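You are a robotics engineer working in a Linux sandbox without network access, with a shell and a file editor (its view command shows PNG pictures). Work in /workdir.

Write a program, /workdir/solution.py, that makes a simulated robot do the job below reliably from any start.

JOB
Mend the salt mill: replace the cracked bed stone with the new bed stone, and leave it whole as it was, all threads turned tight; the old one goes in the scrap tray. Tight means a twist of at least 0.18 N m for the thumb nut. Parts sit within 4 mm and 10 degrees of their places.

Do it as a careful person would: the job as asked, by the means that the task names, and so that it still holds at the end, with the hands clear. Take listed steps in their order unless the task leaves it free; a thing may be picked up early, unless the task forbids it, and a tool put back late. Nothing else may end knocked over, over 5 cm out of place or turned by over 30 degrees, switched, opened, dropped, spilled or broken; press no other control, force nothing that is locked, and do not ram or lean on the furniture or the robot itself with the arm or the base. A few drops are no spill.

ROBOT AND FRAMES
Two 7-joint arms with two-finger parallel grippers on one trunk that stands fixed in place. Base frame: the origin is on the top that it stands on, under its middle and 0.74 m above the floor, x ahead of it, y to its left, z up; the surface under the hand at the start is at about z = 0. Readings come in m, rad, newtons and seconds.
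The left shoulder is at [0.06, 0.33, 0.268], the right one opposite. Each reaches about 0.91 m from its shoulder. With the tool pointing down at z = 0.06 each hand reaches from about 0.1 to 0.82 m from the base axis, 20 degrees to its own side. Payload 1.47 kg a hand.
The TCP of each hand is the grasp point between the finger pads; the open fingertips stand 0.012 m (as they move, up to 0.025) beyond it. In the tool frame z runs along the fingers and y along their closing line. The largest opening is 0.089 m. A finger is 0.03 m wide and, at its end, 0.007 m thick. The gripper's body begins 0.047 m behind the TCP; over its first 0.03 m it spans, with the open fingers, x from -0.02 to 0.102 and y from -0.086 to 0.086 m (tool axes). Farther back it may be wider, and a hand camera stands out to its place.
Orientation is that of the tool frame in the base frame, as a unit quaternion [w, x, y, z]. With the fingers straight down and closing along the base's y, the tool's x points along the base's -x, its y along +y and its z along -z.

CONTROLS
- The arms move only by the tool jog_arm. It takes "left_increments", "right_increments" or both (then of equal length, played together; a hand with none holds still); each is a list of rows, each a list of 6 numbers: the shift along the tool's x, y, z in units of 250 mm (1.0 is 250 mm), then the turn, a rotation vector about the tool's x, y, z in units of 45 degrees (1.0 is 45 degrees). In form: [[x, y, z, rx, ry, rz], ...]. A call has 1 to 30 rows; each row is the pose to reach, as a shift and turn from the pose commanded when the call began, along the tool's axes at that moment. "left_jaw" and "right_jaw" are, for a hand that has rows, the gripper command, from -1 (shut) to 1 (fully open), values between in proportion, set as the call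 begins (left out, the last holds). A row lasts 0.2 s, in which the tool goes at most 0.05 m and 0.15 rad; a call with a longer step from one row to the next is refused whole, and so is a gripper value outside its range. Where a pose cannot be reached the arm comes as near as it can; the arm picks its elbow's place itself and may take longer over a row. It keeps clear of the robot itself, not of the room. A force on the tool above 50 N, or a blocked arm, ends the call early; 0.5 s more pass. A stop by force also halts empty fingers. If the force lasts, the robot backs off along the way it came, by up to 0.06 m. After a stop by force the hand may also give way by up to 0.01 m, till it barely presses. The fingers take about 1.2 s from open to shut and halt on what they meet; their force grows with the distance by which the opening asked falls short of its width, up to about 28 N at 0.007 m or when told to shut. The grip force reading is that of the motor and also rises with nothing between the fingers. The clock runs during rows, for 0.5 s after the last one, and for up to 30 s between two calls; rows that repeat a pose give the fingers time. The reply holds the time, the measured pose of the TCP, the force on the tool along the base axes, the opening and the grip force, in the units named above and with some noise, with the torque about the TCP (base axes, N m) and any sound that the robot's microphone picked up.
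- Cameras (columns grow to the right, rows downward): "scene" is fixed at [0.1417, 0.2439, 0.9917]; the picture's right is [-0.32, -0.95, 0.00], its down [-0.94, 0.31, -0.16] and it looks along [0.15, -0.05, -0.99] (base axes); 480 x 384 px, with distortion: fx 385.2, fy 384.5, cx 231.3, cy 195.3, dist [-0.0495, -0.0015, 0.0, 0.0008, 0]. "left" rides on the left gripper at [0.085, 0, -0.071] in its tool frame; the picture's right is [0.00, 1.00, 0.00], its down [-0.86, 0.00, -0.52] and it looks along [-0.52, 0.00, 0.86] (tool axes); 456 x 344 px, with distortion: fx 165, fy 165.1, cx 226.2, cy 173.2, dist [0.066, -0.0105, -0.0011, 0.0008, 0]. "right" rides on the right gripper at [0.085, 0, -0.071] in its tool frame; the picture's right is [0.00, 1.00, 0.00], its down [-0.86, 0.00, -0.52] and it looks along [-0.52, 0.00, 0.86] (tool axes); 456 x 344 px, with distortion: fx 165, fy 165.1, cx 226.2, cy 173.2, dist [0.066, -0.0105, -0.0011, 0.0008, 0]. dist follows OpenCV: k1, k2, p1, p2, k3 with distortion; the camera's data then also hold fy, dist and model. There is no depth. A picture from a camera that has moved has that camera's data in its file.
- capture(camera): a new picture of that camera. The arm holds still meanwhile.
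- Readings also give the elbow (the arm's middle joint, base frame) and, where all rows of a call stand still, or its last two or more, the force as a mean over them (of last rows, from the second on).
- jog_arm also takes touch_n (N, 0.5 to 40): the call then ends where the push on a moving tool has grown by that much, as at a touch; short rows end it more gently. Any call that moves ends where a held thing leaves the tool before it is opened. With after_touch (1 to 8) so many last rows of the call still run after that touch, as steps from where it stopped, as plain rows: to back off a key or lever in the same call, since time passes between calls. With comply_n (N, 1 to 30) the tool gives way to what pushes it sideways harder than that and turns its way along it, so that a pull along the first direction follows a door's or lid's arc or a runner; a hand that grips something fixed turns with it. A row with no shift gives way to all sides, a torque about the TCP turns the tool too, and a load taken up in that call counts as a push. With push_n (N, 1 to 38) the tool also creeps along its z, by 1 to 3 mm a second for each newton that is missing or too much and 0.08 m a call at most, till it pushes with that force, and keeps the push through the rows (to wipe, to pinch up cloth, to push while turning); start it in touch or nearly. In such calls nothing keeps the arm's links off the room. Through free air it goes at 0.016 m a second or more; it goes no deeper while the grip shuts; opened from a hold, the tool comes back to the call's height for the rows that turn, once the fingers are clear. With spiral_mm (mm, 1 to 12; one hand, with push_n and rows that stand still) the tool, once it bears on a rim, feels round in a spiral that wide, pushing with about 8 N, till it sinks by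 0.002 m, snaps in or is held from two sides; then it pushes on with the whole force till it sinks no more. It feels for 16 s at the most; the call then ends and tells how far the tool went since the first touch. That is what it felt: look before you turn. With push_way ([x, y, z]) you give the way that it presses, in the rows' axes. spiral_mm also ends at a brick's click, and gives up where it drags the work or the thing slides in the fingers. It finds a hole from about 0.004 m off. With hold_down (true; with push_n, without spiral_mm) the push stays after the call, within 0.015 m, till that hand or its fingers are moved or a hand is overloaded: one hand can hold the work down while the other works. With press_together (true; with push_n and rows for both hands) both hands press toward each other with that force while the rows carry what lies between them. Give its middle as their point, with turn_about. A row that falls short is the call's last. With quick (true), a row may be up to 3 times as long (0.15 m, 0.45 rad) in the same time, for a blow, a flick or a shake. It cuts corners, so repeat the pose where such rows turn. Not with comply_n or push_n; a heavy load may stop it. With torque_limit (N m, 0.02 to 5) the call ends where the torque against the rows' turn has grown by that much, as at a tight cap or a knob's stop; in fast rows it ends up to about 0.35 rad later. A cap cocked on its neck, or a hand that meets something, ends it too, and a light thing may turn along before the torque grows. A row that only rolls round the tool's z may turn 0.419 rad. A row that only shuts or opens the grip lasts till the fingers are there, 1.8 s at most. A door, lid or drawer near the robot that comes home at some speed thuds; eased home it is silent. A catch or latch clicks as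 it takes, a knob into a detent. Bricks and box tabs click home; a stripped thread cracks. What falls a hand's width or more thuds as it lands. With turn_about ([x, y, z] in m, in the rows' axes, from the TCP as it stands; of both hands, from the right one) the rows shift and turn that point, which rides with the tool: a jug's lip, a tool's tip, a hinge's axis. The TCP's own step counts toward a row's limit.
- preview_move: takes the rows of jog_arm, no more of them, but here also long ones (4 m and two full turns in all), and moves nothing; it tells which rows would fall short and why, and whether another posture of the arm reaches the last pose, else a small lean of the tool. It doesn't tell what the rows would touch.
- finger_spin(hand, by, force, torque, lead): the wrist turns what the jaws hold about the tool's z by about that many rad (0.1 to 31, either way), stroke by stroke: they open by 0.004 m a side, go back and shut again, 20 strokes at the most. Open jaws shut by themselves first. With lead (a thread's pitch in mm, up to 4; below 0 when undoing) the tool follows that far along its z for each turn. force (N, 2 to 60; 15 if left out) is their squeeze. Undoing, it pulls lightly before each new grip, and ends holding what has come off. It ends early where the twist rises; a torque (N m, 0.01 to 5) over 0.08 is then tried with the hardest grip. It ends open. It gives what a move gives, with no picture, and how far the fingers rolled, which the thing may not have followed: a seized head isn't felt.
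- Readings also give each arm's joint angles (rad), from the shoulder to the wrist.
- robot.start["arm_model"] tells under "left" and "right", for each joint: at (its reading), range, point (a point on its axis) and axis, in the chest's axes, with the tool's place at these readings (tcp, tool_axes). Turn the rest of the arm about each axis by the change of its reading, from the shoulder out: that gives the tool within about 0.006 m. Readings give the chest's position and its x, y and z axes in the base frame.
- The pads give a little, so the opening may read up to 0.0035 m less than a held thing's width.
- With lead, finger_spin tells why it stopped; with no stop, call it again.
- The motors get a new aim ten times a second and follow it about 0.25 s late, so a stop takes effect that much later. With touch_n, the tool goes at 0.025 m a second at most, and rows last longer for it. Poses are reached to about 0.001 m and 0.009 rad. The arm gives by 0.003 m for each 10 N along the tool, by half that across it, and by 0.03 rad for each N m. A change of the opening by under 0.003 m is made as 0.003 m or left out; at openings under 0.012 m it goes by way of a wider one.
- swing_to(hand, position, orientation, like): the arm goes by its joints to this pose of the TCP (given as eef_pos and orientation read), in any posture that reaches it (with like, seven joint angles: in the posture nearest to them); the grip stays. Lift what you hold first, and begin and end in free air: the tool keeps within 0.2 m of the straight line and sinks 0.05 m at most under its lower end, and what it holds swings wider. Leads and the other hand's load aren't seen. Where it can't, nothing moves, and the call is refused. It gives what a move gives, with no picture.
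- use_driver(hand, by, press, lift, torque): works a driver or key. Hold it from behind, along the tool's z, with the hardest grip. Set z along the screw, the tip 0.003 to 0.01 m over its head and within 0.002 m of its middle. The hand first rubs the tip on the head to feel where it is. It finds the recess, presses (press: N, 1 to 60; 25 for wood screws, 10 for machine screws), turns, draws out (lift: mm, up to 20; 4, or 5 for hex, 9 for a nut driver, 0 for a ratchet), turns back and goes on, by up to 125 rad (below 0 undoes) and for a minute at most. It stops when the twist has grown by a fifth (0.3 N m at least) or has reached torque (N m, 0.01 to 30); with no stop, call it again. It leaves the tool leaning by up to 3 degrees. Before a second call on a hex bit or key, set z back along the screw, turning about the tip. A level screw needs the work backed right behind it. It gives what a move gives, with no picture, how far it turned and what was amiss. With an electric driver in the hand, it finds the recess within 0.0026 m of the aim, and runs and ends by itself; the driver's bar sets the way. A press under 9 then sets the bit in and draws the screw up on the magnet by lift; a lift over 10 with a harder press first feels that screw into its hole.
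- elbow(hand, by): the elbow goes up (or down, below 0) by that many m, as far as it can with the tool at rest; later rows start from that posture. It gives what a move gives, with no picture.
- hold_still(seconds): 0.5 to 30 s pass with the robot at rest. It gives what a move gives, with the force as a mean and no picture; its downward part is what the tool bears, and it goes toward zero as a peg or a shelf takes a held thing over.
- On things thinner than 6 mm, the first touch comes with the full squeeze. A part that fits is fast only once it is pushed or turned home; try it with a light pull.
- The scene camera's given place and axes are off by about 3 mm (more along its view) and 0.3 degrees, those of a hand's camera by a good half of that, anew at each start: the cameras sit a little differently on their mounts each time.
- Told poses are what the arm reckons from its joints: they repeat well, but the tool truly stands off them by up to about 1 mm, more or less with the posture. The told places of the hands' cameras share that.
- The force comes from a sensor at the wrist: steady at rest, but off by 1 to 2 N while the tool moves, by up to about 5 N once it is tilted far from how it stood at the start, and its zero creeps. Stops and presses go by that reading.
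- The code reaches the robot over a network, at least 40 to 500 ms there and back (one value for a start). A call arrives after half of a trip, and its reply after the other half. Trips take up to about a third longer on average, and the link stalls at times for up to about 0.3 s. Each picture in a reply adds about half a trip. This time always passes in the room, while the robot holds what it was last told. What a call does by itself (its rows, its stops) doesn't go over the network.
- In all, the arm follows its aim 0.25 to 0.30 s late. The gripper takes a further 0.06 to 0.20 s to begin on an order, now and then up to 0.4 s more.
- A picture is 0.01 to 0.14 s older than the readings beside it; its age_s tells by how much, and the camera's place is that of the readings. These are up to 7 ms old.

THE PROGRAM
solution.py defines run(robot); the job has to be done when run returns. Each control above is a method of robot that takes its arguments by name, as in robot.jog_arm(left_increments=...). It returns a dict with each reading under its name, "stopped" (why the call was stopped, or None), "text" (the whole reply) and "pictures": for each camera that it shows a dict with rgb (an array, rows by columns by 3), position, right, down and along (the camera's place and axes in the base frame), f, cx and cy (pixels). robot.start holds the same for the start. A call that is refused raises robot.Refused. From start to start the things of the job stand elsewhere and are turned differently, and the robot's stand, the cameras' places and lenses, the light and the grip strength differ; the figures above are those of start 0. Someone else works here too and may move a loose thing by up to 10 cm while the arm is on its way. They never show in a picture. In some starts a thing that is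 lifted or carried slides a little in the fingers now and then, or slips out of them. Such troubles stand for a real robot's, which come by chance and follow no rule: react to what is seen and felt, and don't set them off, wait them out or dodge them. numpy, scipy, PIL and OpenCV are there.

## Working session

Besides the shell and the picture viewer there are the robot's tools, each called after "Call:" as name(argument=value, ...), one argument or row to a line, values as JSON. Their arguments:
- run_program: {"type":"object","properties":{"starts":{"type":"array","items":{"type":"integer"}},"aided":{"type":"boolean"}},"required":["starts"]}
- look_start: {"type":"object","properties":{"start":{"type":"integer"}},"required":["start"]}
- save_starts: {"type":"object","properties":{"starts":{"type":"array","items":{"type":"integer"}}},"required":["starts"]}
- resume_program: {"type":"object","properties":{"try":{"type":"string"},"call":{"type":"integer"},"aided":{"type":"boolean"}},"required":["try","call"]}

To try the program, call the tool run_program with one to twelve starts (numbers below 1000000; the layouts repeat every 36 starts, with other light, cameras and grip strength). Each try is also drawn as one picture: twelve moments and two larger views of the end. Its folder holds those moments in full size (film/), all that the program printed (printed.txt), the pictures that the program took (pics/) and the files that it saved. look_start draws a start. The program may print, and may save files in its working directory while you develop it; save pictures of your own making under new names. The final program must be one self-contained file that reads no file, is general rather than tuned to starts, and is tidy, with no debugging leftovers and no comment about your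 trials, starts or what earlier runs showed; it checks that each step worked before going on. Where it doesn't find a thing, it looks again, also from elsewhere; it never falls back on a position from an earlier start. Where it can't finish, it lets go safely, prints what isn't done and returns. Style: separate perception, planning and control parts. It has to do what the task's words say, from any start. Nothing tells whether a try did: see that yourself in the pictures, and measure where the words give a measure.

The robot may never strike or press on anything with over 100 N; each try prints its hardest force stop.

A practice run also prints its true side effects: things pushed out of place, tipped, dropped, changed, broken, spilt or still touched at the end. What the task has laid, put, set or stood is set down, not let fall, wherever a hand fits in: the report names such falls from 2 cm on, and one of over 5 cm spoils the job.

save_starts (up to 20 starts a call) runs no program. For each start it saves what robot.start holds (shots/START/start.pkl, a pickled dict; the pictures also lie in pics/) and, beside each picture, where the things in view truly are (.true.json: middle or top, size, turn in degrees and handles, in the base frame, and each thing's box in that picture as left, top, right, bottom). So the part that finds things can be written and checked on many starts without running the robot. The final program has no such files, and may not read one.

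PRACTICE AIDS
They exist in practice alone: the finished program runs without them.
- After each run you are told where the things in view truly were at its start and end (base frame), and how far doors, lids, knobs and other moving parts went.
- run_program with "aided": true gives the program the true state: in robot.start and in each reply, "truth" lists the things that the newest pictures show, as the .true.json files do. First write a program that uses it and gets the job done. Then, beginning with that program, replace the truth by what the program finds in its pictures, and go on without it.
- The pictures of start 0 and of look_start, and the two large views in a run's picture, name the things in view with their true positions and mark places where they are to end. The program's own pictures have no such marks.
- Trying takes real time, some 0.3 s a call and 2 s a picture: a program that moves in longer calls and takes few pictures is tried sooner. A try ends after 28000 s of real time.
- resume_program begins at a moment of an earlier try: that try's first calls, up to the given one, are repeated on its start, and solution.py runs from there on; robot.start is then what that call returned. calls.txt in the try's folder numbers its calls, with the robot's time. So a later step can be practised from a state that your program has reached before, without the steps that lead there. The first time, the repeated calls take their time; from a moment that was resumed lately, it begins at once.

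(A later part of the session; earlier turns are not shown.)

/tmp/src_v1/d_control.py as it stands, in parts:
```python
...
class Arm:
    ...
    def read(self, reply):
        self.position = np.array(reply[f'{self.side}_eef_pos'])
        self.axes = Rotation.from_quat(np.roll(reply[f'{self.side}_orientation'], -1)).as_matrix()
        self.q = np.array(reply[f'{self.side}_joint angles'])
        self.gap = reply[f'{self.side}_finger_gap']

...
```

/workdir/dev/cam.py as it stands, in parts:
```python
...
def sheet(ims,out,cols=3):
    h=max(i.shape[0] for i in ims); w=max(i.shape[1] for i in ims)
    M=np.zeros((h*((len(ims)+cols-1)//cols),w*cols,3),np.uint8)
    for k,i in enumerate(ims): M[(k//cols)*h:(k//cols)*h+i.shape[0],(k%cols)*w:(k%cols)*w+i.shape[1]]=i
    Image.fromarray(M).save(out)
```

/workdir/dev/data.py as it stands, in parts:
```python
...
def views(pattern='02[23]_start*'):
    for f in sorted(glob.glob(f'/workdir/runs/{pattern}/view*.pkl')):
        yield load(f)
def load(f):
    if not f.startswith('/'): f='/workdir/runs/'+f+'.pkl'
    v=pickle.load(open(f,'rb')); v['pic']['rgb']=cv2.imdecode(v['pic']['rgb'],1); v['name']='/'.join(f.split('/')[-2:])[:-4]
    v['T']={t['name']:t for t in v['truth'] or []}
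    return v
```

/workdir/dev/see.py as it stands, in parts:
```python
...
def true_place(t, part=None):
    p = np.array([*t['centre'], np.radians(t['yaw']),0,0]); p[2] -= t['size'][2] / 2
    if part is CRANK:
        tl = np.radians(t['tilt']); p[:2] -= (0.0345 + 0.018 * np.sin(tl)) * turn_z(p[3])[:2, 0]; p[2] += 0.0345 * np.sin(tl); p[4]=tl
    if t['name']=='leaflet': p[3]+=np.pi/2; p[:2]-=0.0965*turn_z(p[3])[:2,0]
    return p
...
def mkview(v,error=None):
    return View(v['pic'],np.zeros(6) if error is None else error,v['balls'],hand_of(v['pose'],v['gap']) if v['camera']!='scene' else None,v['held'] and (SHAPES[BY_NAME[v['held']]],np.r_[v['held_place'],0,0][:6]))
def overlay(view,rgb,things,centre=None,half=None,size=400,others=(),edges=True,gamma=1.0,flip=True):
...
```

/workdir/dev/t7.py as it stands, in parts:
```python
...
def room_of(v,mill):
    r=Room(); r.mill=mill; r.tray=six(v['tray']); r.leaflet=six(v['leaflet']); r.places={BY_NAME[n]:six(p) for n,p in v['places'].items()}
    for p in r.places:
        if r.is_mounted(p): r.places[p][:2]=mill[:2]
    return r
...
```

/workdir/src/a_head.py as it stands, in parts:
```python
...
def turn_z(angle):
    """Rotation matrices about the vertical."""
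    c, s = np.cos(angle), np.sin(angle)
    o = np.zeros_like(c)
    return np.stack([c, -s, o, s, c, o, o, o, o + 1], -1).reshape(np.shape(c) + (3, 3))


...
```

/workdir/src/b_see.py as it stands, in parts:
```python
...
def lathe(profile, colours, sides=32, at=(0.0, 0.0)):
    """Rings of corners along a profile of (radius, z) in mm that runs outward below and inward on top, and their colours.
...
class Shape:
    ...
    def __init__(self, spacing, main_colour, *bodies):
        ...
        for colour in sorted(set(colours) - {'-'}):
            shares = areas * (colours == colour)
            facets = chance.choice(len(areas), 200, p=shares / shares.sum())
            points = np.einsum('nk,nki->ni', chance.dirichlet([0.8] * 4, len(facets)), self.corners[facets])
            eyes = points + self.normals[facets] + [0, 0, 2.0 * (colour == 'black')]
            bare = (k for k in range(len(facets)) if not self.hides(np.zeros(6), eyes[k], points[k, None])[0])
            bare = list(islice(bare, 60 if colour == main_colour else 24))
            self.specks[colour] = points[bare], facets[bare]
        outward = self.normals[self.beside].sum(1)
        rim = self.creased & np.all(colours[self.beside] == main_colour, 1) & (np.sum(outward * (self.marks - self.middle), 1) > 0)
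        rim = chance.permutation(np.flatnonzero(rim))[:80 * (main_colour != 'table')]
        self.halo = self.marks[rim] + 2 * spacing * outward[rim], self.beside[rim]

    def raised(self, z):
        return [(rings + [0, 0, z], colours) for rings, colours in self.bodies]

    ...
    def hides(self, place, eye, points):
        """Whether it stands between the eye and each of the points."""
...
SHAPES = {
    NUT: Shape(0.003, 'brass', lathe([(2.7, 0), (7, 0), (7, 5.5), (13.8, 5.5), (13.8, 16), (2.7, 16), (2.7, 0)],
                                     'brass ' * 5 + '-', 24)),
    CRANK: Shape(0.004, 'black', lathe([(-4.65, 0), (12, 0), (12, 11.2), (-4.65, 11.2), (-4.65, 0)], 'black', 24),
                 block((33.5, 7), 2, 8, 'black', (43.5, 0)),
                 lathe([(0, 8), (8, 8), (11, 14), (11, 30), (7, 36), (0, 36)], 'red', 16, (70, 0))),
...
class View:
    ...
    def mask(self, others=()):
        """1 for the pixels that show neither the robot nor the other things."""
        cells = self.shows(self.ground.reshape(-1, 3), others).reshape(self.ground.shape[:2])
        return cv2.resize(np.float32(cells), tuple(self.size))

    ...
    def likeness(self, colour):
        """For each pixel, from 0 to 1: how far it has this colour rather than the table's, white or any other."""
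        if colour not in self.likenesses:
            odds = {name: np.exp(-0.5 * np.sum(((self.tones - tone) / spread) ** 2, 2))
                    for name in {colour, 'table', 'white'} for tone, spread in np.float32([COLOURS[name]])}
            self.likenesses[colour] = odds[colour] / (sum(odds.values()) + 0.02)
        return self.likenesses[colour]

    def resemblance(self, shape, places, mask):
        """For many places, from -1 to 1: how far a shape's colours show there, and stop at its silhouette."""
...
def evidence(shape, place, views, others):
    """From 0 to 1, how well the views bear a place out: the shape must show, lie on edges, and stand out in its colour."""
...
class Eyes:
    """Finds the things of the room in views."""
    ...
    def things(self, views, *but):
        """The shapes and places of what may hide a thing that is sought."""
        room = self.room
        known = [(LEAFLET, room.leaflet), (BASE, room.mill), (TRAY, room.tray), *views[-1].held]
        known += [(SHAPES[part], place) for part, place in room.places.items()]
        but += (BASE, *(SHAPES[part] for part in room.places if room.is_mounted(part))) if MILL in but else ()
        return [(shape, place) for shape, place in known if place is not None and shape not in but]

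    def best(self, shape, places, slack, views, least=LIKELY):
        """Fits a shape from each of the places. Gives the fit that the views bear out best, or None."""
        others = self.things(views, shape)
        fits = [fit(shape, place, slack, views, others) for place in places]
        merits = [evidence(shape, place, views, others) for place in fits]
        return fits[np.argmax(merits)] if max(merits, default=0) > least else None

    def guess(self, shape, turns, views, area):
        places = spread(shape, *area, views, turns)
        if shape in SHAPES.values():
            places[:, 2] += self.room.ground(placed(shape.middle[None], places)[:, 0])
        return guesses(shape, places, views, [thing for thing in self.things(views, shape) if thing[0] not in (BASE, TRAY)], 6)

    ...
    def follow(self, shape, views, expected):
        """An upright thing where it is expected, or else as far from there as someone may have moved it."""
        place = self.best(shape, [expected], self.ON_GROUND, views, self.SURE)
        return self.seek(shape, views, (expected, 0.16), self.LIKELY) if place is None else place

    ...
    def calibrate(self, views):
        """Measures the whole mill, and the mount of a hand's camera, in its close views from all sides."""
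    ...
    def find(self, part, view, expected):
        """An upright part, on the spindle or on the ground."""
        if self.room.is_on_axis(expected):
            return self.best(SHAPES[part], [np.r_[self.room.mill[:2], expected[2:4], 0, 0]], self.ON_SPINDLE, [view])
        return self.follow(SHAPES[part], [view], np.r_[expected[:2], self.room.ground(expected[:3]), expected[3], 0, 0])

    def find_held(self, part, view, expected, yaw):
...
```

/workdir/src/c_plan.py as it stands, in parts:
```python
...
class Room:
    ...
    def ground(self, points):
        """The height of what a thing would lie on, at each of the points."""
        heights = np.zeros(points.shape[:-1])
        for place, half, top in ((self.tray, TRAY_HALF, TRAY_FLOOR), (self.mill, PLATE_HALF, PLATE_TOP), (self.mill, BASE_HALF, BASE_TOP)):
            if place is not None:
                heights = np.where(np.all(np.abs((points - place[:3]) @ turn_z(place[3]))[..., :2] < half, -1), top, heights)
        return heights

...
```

```bash
cd /workdir; for f in dev/build.py dev/stub.py dev/tail.py dev/log.sh dev/see.py dev/t7.py dev/fake.py dev/fakeall.sh dev/par.sh; do echo "#### $f"; cat $f; done
```

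```text
#### dev/build.py
"""build.py [stub] [final] [last=N] [resume=run:step] [hook=file]"""
import sys,os,glob
a=dict((x.split('=')+[1])[:2] for x in sys.argv[1:]); R=lambda f: open('/workdir/'+f).read()
s=R('src/a_head.py')+(R('src/b_see.py') if os.path.exists('/workdir/src/b_see.py') else '')+R('src/c_plan.py')+R('src/d_control.py')
if 'final' not in a:
    res=None
    if 'resume' in a:
        r,k=a['resume'].split(':'); res=(glob.glob(f'/workdir/runs/{r}_*')[0],int(k))
        line=[l for l in open(res[0]+'/printed.txt') if l.startswith(f'== step {k} ')][0]; t=float(line.split(' at ')[1].split()[0])
        print(res[0],line.strip(),[l.strip() for l in open(res[0]+'/calls.txt') if abs(float(l.split()[1])-t)<0.11])
    s+=f"\nCALL_LIMIT={a.get('calls',650)}; TIME_LIMIT={a.get('secs',2400)}; LAST_STEP={a.get('last',99)}; RESUME={res!r}\n"+R('dev/stub.py')
    if 'stub' in a: s+='\nEyes=StubEyes\n'
    s+=R('dev/tail.py')
    if 'hook' in a: s+=R(a['hook'])
open('/workdir/solution.py','w').write(s); compile(s,'solution.py','exec')
#### dev/stub.py
# ---- dev: eyes that read the truth
class StubView:
    def __init__(s, truth): s.truth = {t['name']: t for t in truth or []}
TRUE_NAME = {NUT: 'thumb nut', CRANK: 'mill crank', HOPPER: 'wooden hopper', RUNNER: 'runner stone', OLD_STONE: 'cracked bed stone', NEW_STONE: 'new bed stone'}
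def true_place(t, part=None):
    p = np.array([*t['centre'], np.radians(t['yaw'])]); p[2] -= t['size'][2] / 2
    if part is CRANK:
        tl = np.radians(t['tilt']); p[:2] -= (0.0345 + 0.018 * np.sin(tl)) * turn_z(p[3])[:2, 0]; p[2] += 0.0345 * np.sin(tl)
    return p
class StubEyes:
    def __init__(s, room): s.room = room
    def view(s, camera, picture, balls): return StubView(DEV['truth'])
    def all(s, views):
        t = {}
        for v in views: t.update(v.truth)
        return t
    def survey(s, views):
        t = s.all(views); r = s.room
        if 'leaflet' in t:
            L = true_place(t['leaflet']); L[3] += np.pi / 2; L[:2] -= 0.0965 * turn_z(L[3])[:2, 0]; r.leaflet = L
        if not all(n in t for n in ('thumb nut', 'scrap tray', 'leaflet', 'new bed stone')): return False
        r.mill = at_height(true_place(t['thumb nut']), 0); r.tray = true_place(t['scrap tray'])
        for p in (NUT, CRANK, HOPPER, RUNNER, OLD_STONE): r.places[p] = at_height(r.mill, p.seat)
        r.places[NEW_STONE] = true_place(t['new bed stone'])
        s.crocks = [x['centre'][:2] for n, x in t.items() if 'crock' in n]
        return True
    def measure_mill(s, views): return True
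    def bare_table(s, views):
        g = np.mgrid[-0.6:0.6:0.01, -0.6:0.6:0.01].reshape(2, -1).T + s.room.mill[:2]
        R = turn_z(s.room.leaflet[3] - wrap(4 * (s.room.leaflet[3] - s.room.mill[3])) / 4)[:2, :2]
        d = (g - s.room.mill[:2]) @ R; e = (g - s.room.leaflet[:2]) @ R
        g = g[(d[:, 0] > -0.22) & (d[:, 0] < 0.25) & (np.abs(e[:, 1]) < 0.42) & (np.linalg.norm(d, axis=1) < 0.55)]
        return np.column_stack([g, np.full(len(g), 0.1)])
    def find(s, part, view, place):
        t = view.truth.get(TRUE_NAME[part])
        if t is None: return None
        print('   true', t)
        return true_place(t, part)
    def find_held(s, part, view, place, yaw):
        p = s.find(part, view, place)
        print('   held: seen - reckoned (mm, deg)', np.round((p - place)[:3] @ turn_z(yaw) * 1000, 1) if p is not None else None, round(np.degrees(wrap(p[3] - place[3])), 1) if p is not None else None)
        return p if p is None or np.linalg.norm((p - place)[:3]) > 0.0018 else place
    def find_tray(s, view):
        return true_place(view.truth['scrap tray']) if 'scrap tray' in view.truth else None
    def is_bare(s, view, xy, radius): return True
#### dev/tail.py
# ---- dev: watchdog, log, snapshots
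import pickle, time, os, io
np.set_printoptions(precision=4, suppress=True, linewidth=200)
DEV = dict(truth=None, n=0, step='', job=None, pics=0, time=0.0)
class Watchdog(BaseException): pass
class Proxy:
    def __init__(s, robot):
        s.r = robot; s.start = robot.start; s.Refused = robot.Refused; DEV['truth'] = robot.start.get('truth')
    def __getattr__(s, name):
        f = getattr(s.r, name)
        def call(**kw):
            DEV['n'] += 1
            if DEV['n'] > CALL_LIMIT or time.time() - DEV['t0'] > TIME_LIMIT: raise Watchdog()
            try: r = f(**kw)
            except s.r.Refused as e:
                print('  REFUSED', name, e); raise
            h = kw.get('hand') or kw.get('camera') or ('left' if 'left_increments' in kw else 'right')
            if h == 'scene': h = 'left'
            opts = {k: (np.round(v, 2).tolist() if not isinstance(v, str) else v) for k, v in kw.items() if 'increments' not in k and k not in ('hand', 'camera', 'position', 'orientation', 'like', 'push_way')}
            rows = len(kw.get(h + '_increments', []))
            extra = [l for l in r['text'].split('\n') if l and not l.startswith(('right_', 'chest', 'left_', 'left joints', 'right joints', 'time', 'picture'))]
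            if name == 'preview_move':
                if 'fall short' in r['text']: print('  preview:', r['text'][:300])
                return r
            if name != 'capture':
                DEV['time'] = r['time']
                R = Rotation.from_quat(np.roll(r[h + '_orientation'], -1)).as_matrix()
                print(f"  {r['time']:6.1f} {name[:7]} {h[0]} n={rows} {opts or ''} p={r[h + '_eef_pos']} yaw={np.degrees(np.arctan2(-R[0, 1], R[1, 1])):.0f} F={r[h + '_force']} Tz={r[h + '_wrist_torque'][2]} g={r[h + '_finger_gap']} q={np.round(r[h + '_joint angles'], 1).tolist()}", *[l.split('; the commanded')[0].replace('stopped in ', '')[:200] for l in extra])
            if name == 'capture':
                DEV['truth'] = r.get('truth'); job = DEV['job']; a = job.arm
                pic = dict(r['pictures'][kw['camera']]); pic['rgb'] = cv2.imencode('.png', pic['rgb'])[1]
                rec = dict(pic=pic, camera=kw['camera'], truth=r.get('truth'), step=DEV['step'], time=DEV['time'], pose=a.pose, gap=a.gap, held=a.held and a.held.name,
                           held_place=a.held_place() if a.held else None, balls=np.vstack([a.balls(), job.other.balls()]), places={p.name: v.copy() for p, v in job.room.places.items()},
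                           mill=job.room.mill, tray=job.room.tray, leaflet=job.room.leaflet, caller=[f.name for f in __import__('traceback').extract_stack()[-6:-1]])
                DEV['pics'] += 1
                pickle.dump(rec, open(f"view{DEV['pics']:03d}.pkl", 'wb'))
                print('        view', DEV['pics'])
            return r
        return call
PARTS_BY_NAME = {k: v for k, v in list(globals().items()) if isinstance(v, Part)}
class Saver(pickle.Pickler):
    def persistent_id(s, o):
        if isinstance(o, Proxy): return ('robot', '')
        if isinstance(o, Part): return ('global', [k for k, v in PARTS_BY_NAME.items() if v is o][0])
        if isinstance(o, type) and globals().get(o.__name__) is o and o.__module__ == Job.__module__: return ('global', o.__name__)
class Loader(pickle.Unpickler):
    def persistent_load(s, i): return s.robot if i[0] == 'robot' else globals()[i[1]]
def run(robot):
    DEV['t0'] = time.time()
    robot = Proxy(robot); first = 0
    if RESUME:
        l = Loader(open(RESUME[0] + f'/snap{RESUME[1]:02d}.pkl', 'rb')); l.robot = robot; job = l.load(); first = RESUME[1]
    else:
        job = Job(robot)
        st = dict(robot.start); pickle.dump(st, open('start.pkl', 'wb'))
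    DEV['job'] = job
    if 'HOOK' in globals(): HOOK(job)
    steps = job.steps()
    try:
        for k, (name, step) in enumerate(steps):
            if k < first: continue
            if k >= LAST_STEP: return
            print(f'== step {k} {name} at {DEV["time"]} s, real {time.time() - DEV["t0"]:.0f} s, cpu {time.process_time():.0f} s, calls {DEV["n"]}'); DEV['step'] = name
            Saver(open(f'snap{k:02d}.pkl', 'wb')).dump(job)
            if not job.attempt(step):
                job.give_up(); print('Not done:', name); return
        print(f'DONE at {DEV["time"]} s, real {time.time() - DEV["t0"]:.0f} s, cpu {time.process_time():.0f} s, calls {DEV["n"]}')
    except Watchdog:
        print('WATCHDOG')
#### dev/log.sh
# log.sh run [from-step] [to-step]: compact log
awk -v a="${2:-0}" -v b="${3:-99}" '/^== step/{k=$3} k>=a && k<=b' runs/$1*/printed.txt | sed -E "s/; the commanded[^s]*.*//; s/ q=\[[^]]*\]//; s/'(left|right)_jaw'/jaw/; s/jog_arm //; s/'name': //; s/'size': \[[^]]*\], //; s/, 'foot_top_z.*//; s/stopped in //; s/the force on the tool changed by as much as was asked/TOUCH/" | cut -c1-230
#### dev/see.py
import sys,time,warnings; sys.path.insert(0,'/workdir/dev'); warnings.simplefilter('ignore')
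exec(open('/workdir/src/a_head.py').read()+open('/workdir/src/b_see.py').read()+open('/workdir/src/c_plan.py').read())
from data import *
from cam import sheet,proj
np.set_printoptions(precision=3,suppress=True,linewidth=200)
TRUE_NAME = {NUT: 'thumb nut', CRANK: 'mill crank', HOPPER: 'wooden hopper', RUNNER: 'runner stone', OLD_STONE: 'cracked bed stone', NEW_STONE: 'new bed stone'}
BY_NAME={p.name:p for p in TRUE_NAME}
def true_place(t, part=None):
    p = np.array([*t['centre'], np.radians(t['yaw']),0,0]); p[2] -= t['size'][2] / 2
    if part is CRANK:
        tl = np.radians(t['tilt']); p[:2] -= (0.0345 + 0.018 * np.sin(tl)) * turn_z(p[3])[:2, 0]; p[2] += 0.0345 * np.sin(tl); p[4]=tl
    if t['name']=='leaflet': p[3]+=np.pi/2; p[:2]-=0.0965*turn_z(p[3])[:2,0]
    return p
def hand_of(pose,gap): return fingers(gap),place_of(pose[:3],attitude(pose))
def mkview(v,error=None):
    return View(v['pic'],np.zeros(6) if error is None else error,v['balls'],hand_of(v['pose'],v['gap']) if v['camera']!='scene' else None,v['held'] and (SHAPES[BY_NAME[v['held']]],np.r_[v['held_place'],0,0][:6]))
def overlay(view,rgb,things,centre=None,half=None,size=400,others=(),edges=True,gamma=1.0,flip=True):
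    if centre is None: uv=view.size/2; r=view.size[0]/2
    else:
        uv=view.pixels(np.array(centre,float)); r=np.linalg.norm(view.pixels(centre+half*view.told[1][:,0])-uv)
    s=size/2/r; sg=-1 if view.focal[0]<250 and flip else 1; M=np.array([[sg*s,0,size/2-sg*s*uv[0]],[0,sg*s,size/2-sg*s*uv[1]]]); im=cv2.warpAffine(rgb,M,(size,size),flags=cv2.INTER_CUBIC)
    im=(255*(im/255.)**gamma).astype(np.uint8)
    to=lambda p: tuple(np.round((M@np.r_[p,1])*16).clip(-1e6,1e6).astype(int).tolist())
    for shape,place in things:
        m=view.outline(shape,place,[o for o in others if o[0] is not shape])
        for a,d in zip(shape.marks[m],shape.runs[m]):
            p=view.pixels(placed(np.array([a-0.3*d,a+0.3*d]),place)); cv2.line(im,to(p[0]),to(p[1]),(0,255,0),1,cv2.LINE_AA,4)
    return im
def lift(z): return np.array([0,0,z,0,0,0.])
def others_of(v,skip=None):
    o=[(SHAPES[BY_NAME[n]],np.r_[p,0,0][:6]) for n,p in v['places'].items() if BY_NAME[n] is not skip]
    if v['held'] and BY_NAME[v['held']] is not skip: o.append((SHAPES[BY_NAME[v['held']]],np.r_[v['held_place'],0,0][:6]))
    return o
def shot(s):
    st=pickle.load(open(f'/workdir/shots/{s}/start.pkl','rb')); T={}
    for f in glob.glob(f'/workdir/shots/{s}/pics/*.true.json'): T.update({t['name']:t for t in json.load(open(f))['things']})
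    chest=np.array(st['chest position']); balls=[]; hands={}
    for side in ('left','right'):
        c=Chain(st['arm_model'][side],chest); balls.append(c.balls(np.array(st[side+'_joint angles'])[None],hand_balls(0.0888))[0])
        balls.append(np.array([[*c.foot,z,0.06] for z in (0.02,0.08,0.14,0.2,0.26)]))
        hands[side]=fingers(0.0888),place_of(st[side+'_eef_pos'],Rotation.from_quat(np.roll(st[side+'_orientation'],-1)).as_matrix())
    balls.append(np.array([[0,0,0.03,0.04],[0.05,0,0.1,0.025],[0,0,0.1,0.03],[-0.08,0,0.1,0.03]]+[[-0.25*(z-0.11),0,z,0.018] for z in np.arange(0.14,0.9,0.03)]))
    balls=np.vstack(balls)
    return st,T,[View(p,np.zeros(6),balls,hands.get(c)) for c,p in st['pictures'].items()]
RUNS=sorted({f.split('/')[-2] for f in glob.glob('/workdir/runs/02[23]*/view001.pkl')})
MOUNT_SLACK=np.diag([0.002]*3+[0.004]*3)
FLAT=np.eye(6)[[0,1,3]]
GAUGE=Shape(0.004,'blue',*BASE.bodies,*SHAPES[NUT].raised(NUT.seat))
def calibrate(V):
    C=[v for v in V if v['caller'][-2]=='get_ready']; err=np.zeros(6); W=[mkview(v,err) for v in C]
    m=np.r_[C[0]['mill'],0,0][:6]; o=[(SHAPES[p],m+lift(p.seat)) for p in (CRANK,HOPPER)]
    r=fit(GAUGE,m,FLAT*[[0.01],[0.01],[0.05]],W,o,(6,4,3,2,2),MOUNT_SLACK)
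    return err,r,m,W,C
#### dev/t7.py
exec(open('/workdir/dev/see.py').read())
import collections
six=lambda p: None if p is None else np.r_[p,0,0][:6]
def room_of(v,mill):
    r=Room(); r.mill=mill; r.tray=six(v['tray']); r.leaflet=six(v['leaflet']); r.places={BY_NAME[n]:six(p) for n,p in v['places'].items()}
    for p in r.places:
        if r.is_mounted(p): r.places[p][:2]=mill[:2]
    return r
if __name__=='__main__':
  rng=np.random.default_rng(0); errs=collections.defaultdict(list); ims=[]
  for run in RUNS:
    V=list(views(run)); err,r,m,W,C=calibrate(V); eyes=Eyes(room_of(C[0],r))
    t0=time.time(); b=eyes.bare_table(W); n=int(len(b)**.5); im=(b[:,2].reshape(n,n)[::-1,::-1]*2000).clip(0,255).astype(np.uint8); ims.append(cv2.resize(np.dstack([im]*3),(300,300),interpolation=cv2.INTER_NEAREST))
    for v in V:
        part=next((p for p in TRUE_NAME if p.name in v['step']),None)
        if part is None or TRUE_NAME[part] not in v['T']: continue
        w=mkview(v,err); eyes=Eyes(room_of(v,r)); t=v['T'][TRUE_NAME[part]]; tp=true_place(t,part); t0=time.time()
        if 'lay_aside' in v['caller'] and not eyes.is_bare(w,v['pose'],part.footprint+0.012): print(v['name'],'NOT BARE')
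        if v['held']: kind='held'; f=eyes.find_held(part,w,six(v['held_place']),v['pose'][3])
        elif t['tilt']>3: continue
        elif tp[2]>0.01: kind='on'; f=eyes.find(part,w,tp+[0,0,rng.normal(0,0.001),0,0,0])
        else: kind='moved'; a=rng.uniform(0,6.3); f=eyes.find(part,w,tp+[*rng.uniform(0,0.1)*turn_z(a)[:2,0],0,rng.normal(0,0.5),0,0])
        if f is None or np.linalg.norm((f-tp)[:3])>0.003 or lean_of(f)>0.05 or t['tilt']>2: print(v['name'],kind,part.name,'tilt',t['tilt'],None if f is None else ((f-tp)[:3]*1000,np.degrees(f[4:])))
        else: errs[part.name[:8],kind].append(np.r_[(f-tp)[:3]@turn_z(v['pose'][3])*1000,np.degrees(wrap((part.fits or 1e6)*(f-tp)[3])/(part.fits or 1e6)),time.time()-t0])
  for k,x in sorted(errs.items()): x=np.array(x); print(*k,len(x),x.mean(0).round(1),x.std(0).round(1))
  sheet(ims,'dev/v.png',5)
#### dev/fake.py
"""A kinematic stand-in for the robot: checks the control flow and the planner on all layouts."""
import sys,glob,json,os,tempfile,traceback,io,contextlib
exec(open('/workdir/solution.py').read())
def things(s):
    d={}
    for f in glob.glob(f'/workdir/shots/{s}/pics/*.true.json'):
        for t in json.load(open(f))['things']: d[t['name']]=t
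    d.setdefault('scrap tray',dict(name='scrap tray',centre=[0.25,-0.2,0.01],size=[.12,.12,.02],yaw=0,tilt=0))
    d.setdefault('leaflet',dict(name='leaflet',centre=[-0.1665,0.03,0.133],size=[.42,.193,.265],yaw=90,tilt=0))
    return d
class Fake:
    class Refused(Exception): pass
    def __init__(s,n):
        s.start=pickle.load(open(f'/workdir/shots/{n}/start.pkl','rb')); s.T=things(n); s.start['truth']=list(s.T.values())
        s.ch={h:Chain(s.start['arm_model'][h],np.array(s.start['chest position'])) for h in('left','right')}
        s.q={h:np.array(s.start[h+'_joint angles']) for h in s.ch}; s.g={h:0.0888 for h in s.ch}; s.t=0; s.turns=0; s.least=1; s.swings=0
        for c in s.ch.values(): c.LOCKED_SHOULDER=0.4
        s.pose={h:np.r_[s.start[h+'_eef_pos'],0,0] for h in s.ch}
    def reply(s,stopped=None,text=''):
        r=dict(stopped=stopped,text=text,time=round(s.t,1))
        for h in s.ch:
            r.update({h+'_eef_pos':s.pose[h][:3].round(4).tolist(),h+'_orientation':np.roll(Rotation.from_matrix(attitude(s.pose[h])).as_quat(),1).tolist(),h+'_joint angles':s.q[h].tolist(),h+'_finger_gap':round(s.g[h],4),h+'_force':0,h+'_wrist_torque':[0,0,0]})
        return r
    def poses(s,h,rows):
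        rows=np.array(rows); R=attitude(s.pose[h]); P=s.pose[h][:3]+rows[:,:3]*0.25@R.T; A=R@Rotation.from_rotvec(rows[:,3:]*np.pi/4).as_matrix()
        yaw=np.arctan2(-A[:,0,1],A[:,1,1]); f=np.einsum('ni,nij->nj',A[:,:,2],turn_z(yaw))
        return np.column_stack([P,yaw,np.arctan2(-f[:,0],-f[:,2])])
    def preview_move(s,**k): s.t+=0.3; return s.reply()
    def capture(s,camera):
        job=DEV['job']; s.t+=0.5; T=[t for n,t in s.T.items() if n in('scrap tray','leaflet')]
        places=dict(job.room.places)
        if job.arm.held: places[job.arm.held]=job.arm.held_place()
        for p in TRUE_NAME:
            if p not in places and job.arm.let_go_at is not None:
                v=job.arm.let_go_at.copy()
                places[p]=v
        for p,v in places.items():
            c=v[:3]+[0,0,p.height/2]+(0.0345*turn_z(v[3])[:,0] if p is CRANK else 0)
            T.append(dict(name=TRUE_NAME[p],centre=c.tolist(),size=[0,0,p.height],yaw=np.degrees(v[3]),tilt=0))
        return dict(text='',stopped=None,truth=T,pictures={camera:dict(rgb=np.zeros((2,2,3),np.uint8))})
    def swing_to(s,hand,position,orientation,like):
        A=Rotation.from_quat(np.roll(orientation,-1)).as_matrix(); yaw=np.arctan2(-A[0,1],A[1,1]); f=A[:,2]@turn_z(yaw)
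        s.t+=np.abs(s.q[hand]-like).max()+1; s.swings+=1; s.q[hand]=np.array(like); s.pose[hand]=np.r_[position,yaw,np.arctan2(-f[0],-f[2])]; return s.reply()
    def jog_arm(s,**k):
        h='left' if 'left_increments' in k else 'right'; rows=k[h+'_increments']; assert len(rows)<=30
        job=DEV['job']; a=job.arm; P=s.poses(h,rows); stopped=None; s.t+=0.2*len(rows)+0.8
        if h+'_jaw' in k:
            s.t+=0.8; s.g[h]=(k[h+'_jaw']+1)*0.0444
            if s.g[h]==0:
                s.g[h]=[p for p in TRUE_NAME if p.name in DEV['step']][0].width
        if 'touch_n' in k and a.held and P[-1,2]<s.pose[h][2]:
            mill=np.linalg.norm(a.held_place()[:2]-job.room.mill[:2])<0.01
            floor=(a.held.seat+(0.0067 if a.held is NUT else 0) if mill else 0.002)-a.hold[2]
            P[:,2]=np.maximum(P[:,2],floor); stopped='touch'
        if 'torque_limit' in k:
            d=abs(rows[-1][5])*np.pi/4/(2*np.pi)
            if s.turns+d>6.2: P=P[:max(1,int(len(P)*(6.2-s.turns)/d))]; stopped='torque'
            s.turns=min(6.2,s.turns+d)
        Q=s.ch[h].track(s.q[h],P[None])[0]
        if np.isnan(Q).any() or (Q<s.ch[h].low-0.05).any() or (Q>s.ch[h].high).any(): print('LIMIT',s.q[h],Q); s.least=-9
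        Q=np.nan_to_num(Q); gap=job.room.clearance(s.ch[h].balls(Q,hand_balls(s.g[h])),['mill','tray',*TRUE_NAME]).min(); s.least=min(s.least,gap)
        s.q[h]=Q[-1]; s.pose[h]=P[-1]; return s.reply(stopped)
_ways=Planner.ways
def ways(self,q,pose,targets,hover,hand,ignore=(),extra_cost=0.0):
    w=_ways(self,q,pose,targets,hover,hand,ignore,extra_cost)
    if not w:
        c,P=self.stances(targets,hover,hand,ignore); other=self.room.resting_arm; self.room.resting_arm=np.array([[0,0,-1.,0]]); c2,_=self.stances(targets,hover,hand,ignore); self.room.resting_arm=other
        print('NOWAY from',pose.round(2),q.round(1),'to',targets[np.argmin(c)].round(2),P[np.argmin(c)].round(1),'feasible',np.isfinite(c).sum(),'/',len(c),round(c.min(),1),'w/o other',np.isfinite(c2).sum(),'strain here',self.strain(q,hand), 'other',DEV['job'].other.q.round(1),DEV['job'].other.pose.round(2),{p.name[:3]:v[:2].round(2) for p,v in self.room.places.items()})
    return w
Planner.ways=ways
os.chdir(tempfile.mkdtemp())
for n in map(int,sys.argv[1:]):
    DEV.update(n=0,pics=0); f=Fake(n); out=io.StringIO(); t0=time.time()
    with contextlib.redirect_stdout(out):
        try: run(f)
        except Exception: print(traceback.format_exc())
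    L=out.getvalue().split('\n')
    if len(sys.argv)==2: print('\n'.join(L))
    print(n,DEV['job'].arm.side,f'least gap {f.least:.3f} swings {f.swings} cpu {time.time()-t0:.0f}',[l for l in L if l.startswith(('Mishap','Not done','DONE','WATCH','LIMIT','Traceback'))][:6],flush=True)
#### dev/fakeall.sh
(timeout 550 python3 dev/fake.py $(seq 0 17) > /tmp/f1.txt &  timeout 550 python3 dev/fake.py $(seq 18 35) > /tmp/f2.txt; wait); cat /tmp/f1.txt /tmp/f2.txt | cut -c1-200
#### dev/par.sh
# par.sh script from to : run over starts on two cores
(python3 $1 $(seq $2 2 $3) > /tmp/a.txt 2>&1 & python3 $1 $(seq $(($2+1)) 2 $3) > /tmp/b.txt 2>&1; wait); cat /tmp/a.txt /tmp/b.txt | sort -s -n
```

```bash
cd /workdir; export OMP_NUM_THREADS=1 OPENBLAS_NUM_THREADS=1; cat dev/data.py; cat dev/cam.py | tail -15; time python3 dev/t7.py 2>&1 | tail -50
```

```text
import pickle,glob,cv2,numpy as np,json,os
def views(pattern='02[23]_start*'):
    for f in sorted(glob.glob(f'/workdir/runs/{pattern}/view*.pkl')):
        yield load(f)
def load(f):
    if not f.startswith('/'): f='/workdir/runs/'+f+'.pkl'
    v=pickle.load(open(f,'rb')); v['pic']['rgb']=cv2.imdecode(v['pic']['rgb'],1); v['name']='/'.join(f.split('/')[-2:])[:-4]
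    v['T']={t['name']:t for t in v['truth'] or []}
    return v
    n=int(round(half/res)); a=np.arange(-n,n+1)*res
    if u is None:
        v=np.array(xy)-c['position'][:2]; v/=np.linalg.norm(v); u=np.array([v[1],-v[0]])
    X,Z=np.meshgrid(a,-a); P=np.stack([xy[0]+X*u[0],xy[1]+X*u[1],Z+zc],-1)
    uv=proj(c,P).astype(np.float32); im=cv2.remap(c['rgb'],uv[...,0],uv[...,1],cv2.INTER_CUBIC)
    o=im.copy(); m=int(half/grid)
    for k in range(-m,m+1):
        i=n+int(round(k*grid/res)); col=(0,255,0) if k else (255,0,255)
        cv2.line(o,(i,0),(i,2*n),col,1); cv2.line(o,(0,i),(2*n,i),col,1)
    return cv2.addWeighted(im,0.65,o,0.35,0)
def sheet(ims,out,cols=3):
    h=max(i.shape[0] for i in ims); w=max(i.shape[1] for i in ims)
    M=np.zeros((h*((len(ims)+cols-1)//cols),w*cols,3),np.uint8)
    for k,i in enumerate(ims): M[(k//cols)*h:(k//cols)*h+i.shape[0],(k%cols)*w:(k%cols)*w+i.shape[1]]=i
    Image.fromarray(M).save(out)
022_start23/view007 held crank tilt 4 (array([ 0.54 ,  1.841, -2.384]), array([0., 0.]))
022_start23/view024 moved crank tilt 0 (array([-1.213, -7.991, -0.   ]), array([0., 0.]))
022_start23/view025 moved crank tilt 0 (array([ 1.633,  4.262, -0.   ]), array([0., 0.]))
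022_start26/view007 held crank tilt 4 (array([-1.629, -0.459, -1.087]), array([ 3.013, -0.009]))
023_start12/view012 held crank tilt 3 (array([-0.463, -3.199, -3.234]), array([0., 0.]))
023_start12/view031 moved crank tilt 0 (array([-1.148,  8.522,  0.   ]), array([0., 0.]))
023_start12/view032 moved crank tilt 0 None
023_start16/view007 held crank tilt 3 (array([ 1.456, -1.641, -1.289]), array([0., 0.]))
023_start16/view010 held cracked bed stone tilt 0 (array([ 1.525,  2.321, -1.597]), array([0.002, 3.153]))
023_start16/view024 moved crank tilt 0 None
023_start16/view025 moved crank tilt 0 None
023_start26/view007 held crank tilt 4 (array([ 1.834,  0.136, -1.349]), array([ 3.044, -0.009]))
023_start26/view026 moved crank tilt 0 (array([-8.783,  3.761, -0.   ]), array([0., 0.]))
023_start26/view027 moved crank tilt 0 None
023_start30/view007 held crank tilt 3 (array([-0.413, -3.616, -4.304]), array([0., 0.]))
023_start30/view010 held cracked bed stone tilt 0 (array([ 1.149,  1.615, -2.466]), array([3.12 , 1.796]))
023_start30/view015 on new bed stone tilt 0 (array([0.436, 0.065, 3.642]), array([0., 0.]))
023_start30/view024 moved crank tilt 0 (array([-0.044,  8.345,  0.   ]), array([0., 0.]))
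023_start30/view025 moved crank tilt 0 None
023_start31/view013 held crank tilt 7 (array([-1.365,  1.828, -0.123]), array([0., 0.]))
023_start31/view014 held crank tilt 6 (array([-1.306,  1.776, -0.851]), array([5.081, 0.   ]))
023_start31/view016 moved crank tilt 0 (array([-0.583, -7.326,  0.   ]), array([0., 0.]))
023_start31/view017 moved crank tilt 0 None
023_start31/view020 held runner stone tilt 0 (array([-0.578, -1.539,  2.29 ]), array([ 4.371, -1.188]))
023_start35/view007 held crank tilt 5 (array([-1.229, -2.442, -3.016]), array([3.428, 0.005]))
023_start35/view021 moved hopper tilt 0 None
023_start4/view007 held crank tilt 2 (array([ 2.173, -0.561, -2.253]), array([0., 0.]))
023_start4/view010 held cracked bed stone tilt 0 (array([ 2.353, -0.508, -3.109]), array([-3.306,  1.913]))
023_start4/view024 moved crank tilt 0 None
023_start4/view025 moved crank tilt 0 None
023_start9/view007 held crank tilt 2 (array([ 2.738, -0.742, -2.849]), array([0., 0.]))
023_start9/view025 moved crank tilt 0 None
cracked  held 6 [ 0.8 -0.6 -1.7 -0.   0. ] [0.7 0.6 0.5 0.  0. ]
cracked  moved 9 [ 0.2 -0.4  0.   0.   0.2] [0.8 0.6 0.  0.  0.1]
crank held 7 [ 1.1  0.  -0.6 -0.1  0. ] [0.3 0.7 0.5 0.3 0. ]
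crank moved 2 [ 0.4  0.6  0.  -0.1  0.2] [0.1 0.2 0.  0.2 0. ]
hopper held 17 [0.2 0.2 0.  0.  0. ] [0.7 0.8 0.4 0.  0. ]
hopper moved 17 [-0.   0.3 -0.5 -0.   0.1] [0.6 0.5 0.  0.  0. ]
hopper on 7 [-0.  -0.4 -0.2 -0.   0. ] [0.4 0.7 0.3 0.  0. ]
new bed  held 8 [ 0.5 -0.1 -0.4  0.   0. ] [1.1 0.6 0.6 0.  0. ]
new bed  moved 26 [ 0.1  0.3  0.  -0.   0.2] [0.7 0.8 0.  0.  0. ]
new bed  on 7 [ 0.3 -0.3  1.  -0.   0. ] [0.6 0.7 1.5 0.  0. ]
runner s held 16 [-0.9  0.1  0.9 -0.1  0. ] [0.8 0.8 0.3 0.2 0. ]
runner s moved 18 [-0.6  0.4  0.  -0.1  0.2] [ 0.7  0.6  0.  17.9  0.1]
runner s on 8 [ 0.1 -0.3 -0.1  0.1  0. ] [1.1 0.7 0.8 0.4 0. ]
thumb nu held 16 [ 0.5  0.3 -0.   0.   0. ] [0.8 0.6 0.5 0.  0. ]
thumb nu moved 18 [ 0.   0.3  0.  -0.   0.1] [0.5 0.7 0.  0.  0. ]
thumb nu on 6 [-0.2 -0.2  0.7  0.   0. ] [0.4 0.8 0.3 0.  0. ]
real	0m30.912s
user	0m30.565s
sys	0m0.279s
```

```bash
cd /workdir; export OMP_NUM_THREADS=1 OPENBLAS_NUM_THREADS=1; cat > dev/t8.py <<'E'
exec(open('/workdir/dev/t7.py').read().split("if __name__")[0])
ims=[]; rng=np.random.default_rng(0)
for name in sys.argv[1:]:
    v=load(name); V=list(views(name.split('/')[0])); err,r,m,W,C=calibrate(V)
    w=mkview(v,err); eyes=Eyes(room_of(v,r)); tp=true_place(v['T']['mill crank'],CRANK); sh=SHAPES[CRANK]; o=eyes.things([w],sh)
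    G=list(eyes.guess(sh,Eyes.TURNS[sh],[w],(tp,0.16))); F=[fit(sh,g,Eyes.ON_GROUND,[w],o) for g in G]
    print(name,'true',round(evidence(sh,tp,[w],o),2),w.resemblance(sh,tp[None],w.mask(o)).round(2), 'fit true',((fit(sh,tp,Eyes.ON_GROUND,[w],o)-tp)[:4]*[1000,1000,1000,57]).round(0))
    for g,f in list(zip(G,F))[:3]: print('   ',((g-tp)[:4]*[1000,1000,1000,57]).round(0),w.resemblance(sh,g[None],w.mask(o)).round(2),((f-tp)[:4]*[1000,1000,1000,57]).round(0),round(evidence(sh,f,[w],o),2))
    c=tp[:3]+0.035*turn_z(tp[3])[:,0]
    ims.append(overlay(w,v['pic']['rgb'],[(sh,tp)],c,0.08,330))
    ims.append(overlay(w,(np.dstack([w.likeness('red'),w.likeness('black'),w.likeness('black')])*w.mask(o)[...,None]*255).astype(np.uint8),[(sh,g) for g in G[:1]],c,0.08,330))
sheet(ims,'dev/v.png',4)
E
python3 dev/t8.py 023_start4/view024 023_start4/view025 023_start16/view024 023_start30/view024 023_start30/view025 023_start12/view032
```

```text
023_start4/view024 true 0.8 [0.11] fit true [-0.  1.  0.  0.]
    [-10.   6.  -0. 365.] [0.37] [ -8.   5.  -0. 359.] 0.48
    [-10.   6.  -0. 365.] [0.37] [ -8.   5.  -0. 359.] 0.48
    [-17.   8.   0. 363.] [0.17] [-15.   8.   0. 360.] 0.35
023_start4/view025 true 0.78 [0.09] fit true [1. 0. 0. 0.]
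    [-10.   5.  -0. 363.] [0.36] [-10.   5.  -0. 360.] 0.45
    [155. -37.   0. 217.] [0.18] [154. -41.   0. 215.] 0.16
    [  61. -122.   -0.  114.] [0.14] [  60. -126.   -0.  114.] -0.0
023_start16/view024 true 0.79 [0.04] fit true [ 1.  0.  0. -0.]
    [  2.  12.   0. 364.] [0.35] [  0.   8.   0. 359.] 0.49
    [ -3.  23.   0. 363.] [0.17] [ -3.  25.   0. 362.] 0.39
023_start30/view024 true 0.8 [0.06] fit true [ 1. -0.  0. -0.]
    [  6.   7.   0. 355.] [0.28] [  3.   7.   0. 355.] 0.52
    [ -1.  15.   0. 367.] [0.22] [  1.  16.   0. 370.] 0.12
    [ 16.  34.   0. 338.] [0.09] [ 15.  36.   0. 342.] 0.22
023_start30/view025 true 0.77 [0.05] fit true [-0. -1.  0. -0.]
    [ -1.  11.   0. 363.] [0.35] [ -3.   9.   0. 361.] 0.41
    [ -69. -102.    0.   95.] [0.16] [ -68. -103.    0.   95.] 0.0
    [ 64. -95.  -0. 248.] [0.13] [ 65. -95.  -0. 248.] 0.01
023_start12/view032 true 0.82 [0.07] fit true [-0. -1.  0.  0.]
    [ -2.  11.   0. 364.] [0.36] [ -1.  10.   0. 359.] 0.48
    [ -69. -102.    0.   96.] [0.16] [ -69. -102.    0.   96.] -0.0
    [ 64. -96.  -0. 248.] [0.13] [ 65. -95.  -0. 248.] 0.0
```

View /workdir/dev/v.png

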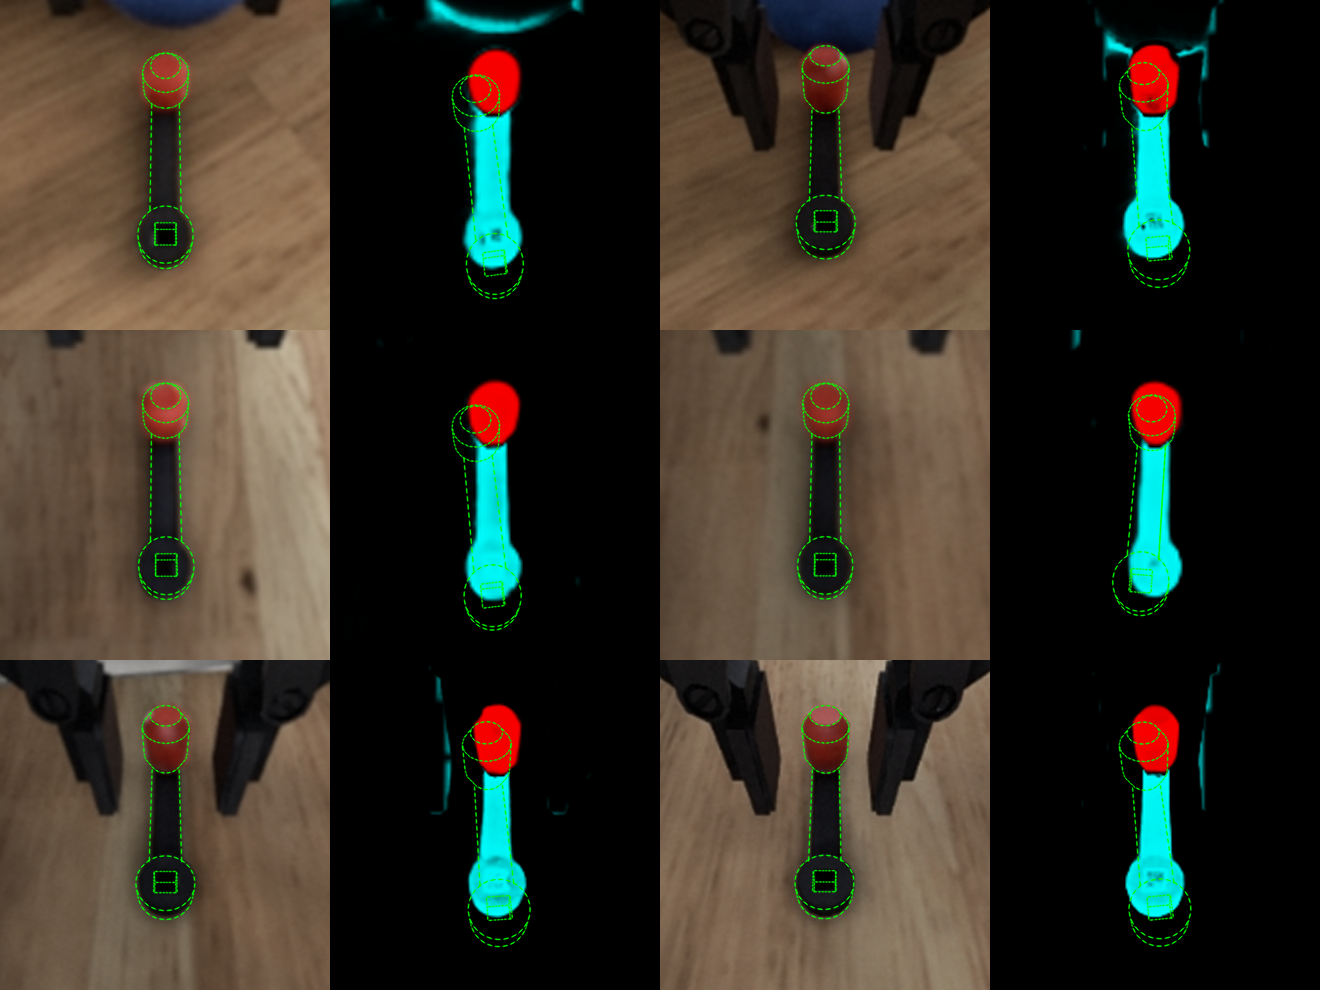

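```bash
cd /workdir; export OMP_NUM_THREADS=1 OPENBLAS_NUM_THREADS=1; python3 - <<'E'
s=open('src/b_see.py').read()
old=s[s.index("        outward = self.normals[self.beside].sum(1)"):s.index("    def raised(self, z):")]
new='''        one, other = self.normals[self.beside.T]
        halo, sight = self.marks + 2 * spacing * (one + other), one - other        # points just off its silhouettes
        rim = chance.permutation(np.flatnonzero(self.creased & np.all(colours[self.beside] == main_colour, 1)))
        rim = (k for k in rim if not self.hides(np.zeros(6), halo[k] + sight[k], halo[k, None] - sight[k])[0])
        rim = list(islice(rim, 80 * (main_colour != 'table')))
        self.halo = halo[rim], self.beside[rim]

'''
s=s.replace(old,new)
s=s.replace("lathe([(-4.65, 0), (12, 0), (12, 11.2), (-4.65, 11.2), (-4.65, 0)], 'black', 24)","lathe([(-4.65, 0), (12, 0), (12, 11.2), (-4.65, 11.2), (-4.65, 0)], 'black ' * 3 + '-', 24)")
s=s.replace('''        return self.follow(SHAPES[part], [view], np.r_[expected[:2], self.room.ground(expected[:3]), expected[3], 0, 0])
''','''        place = self.follow(SHAPES[part], [view], np.r_[expected[:2], self.room.ground(expected[:3]), expected[3], 0, 0])
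        if part is RUNNER and place is not None:       # only its square hole tells its turn
            turns = expected[3] + np.arange(-3, 3) * np.pi / 12
            place = self.best(SHAPES[part], [np.r_[place[:3], turn, 0, 0] for turn in turns], self.ON_GROUND, [view])
        return place
''')
open('src/b_see.py','w').write(s)
E
time python3 dev/t7.py 2>&1 | grep -v " held " | tail -50
```

```text
023_start30/view015 on new bed stone tilt 0 (array([0.436, 0.065, 3.642]), array([0., 0.]))
023_start35/view021 moved hopper tilt 0 None
cracked  moved 9 [ 0.2 -0.4  0.   0.   0.2] [0.8 0.6 0.  0.  0.1]
crank moved 17 [ 0.2  0.4 -0.   0.1  0.4] [0.5 0.5 0.  0.2 0.1]
hopper moved 17 [-0.   0.3 -0.5 -0.   0.1] [0.6 0.5 0.  0.  0. ]
hopper on 7 [-0.  -0.4 -0.2 -0.   0. ] [0.4 0.7 0.3 0.  0. ]
new bed  moved 26 [ 0.1  0.3  0.  -0.   0.2] [0.7 0.8 0.  0.  0. ]
new bed  on 7 [ 0.3 -0.3  1.  -0.   0. ] [0.6 0.7 1.5 0.  0. ]
runner s moved 18 [-0.6  0.4  0.  -1.6  0.2] [0.7 0.6 0.  4.1 0.1]
runner s on 8 [ 0.1 -0.3 -0.1  0.1  0. ] [1.1 0.7 0.8 0.4 0. ]
thumb nu moved 18 [ 0.   0.3  0.  -0.   0.1] [0.5 0.7 0.  0.  0. ]
thumb nu on 6 [-0.2 -0.2  0.7  0.   0. ] [0.4 0.8 0.3 0.  0. ]
real	0m33.686s
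user	0m33.320s
sys	0m0.263s
```

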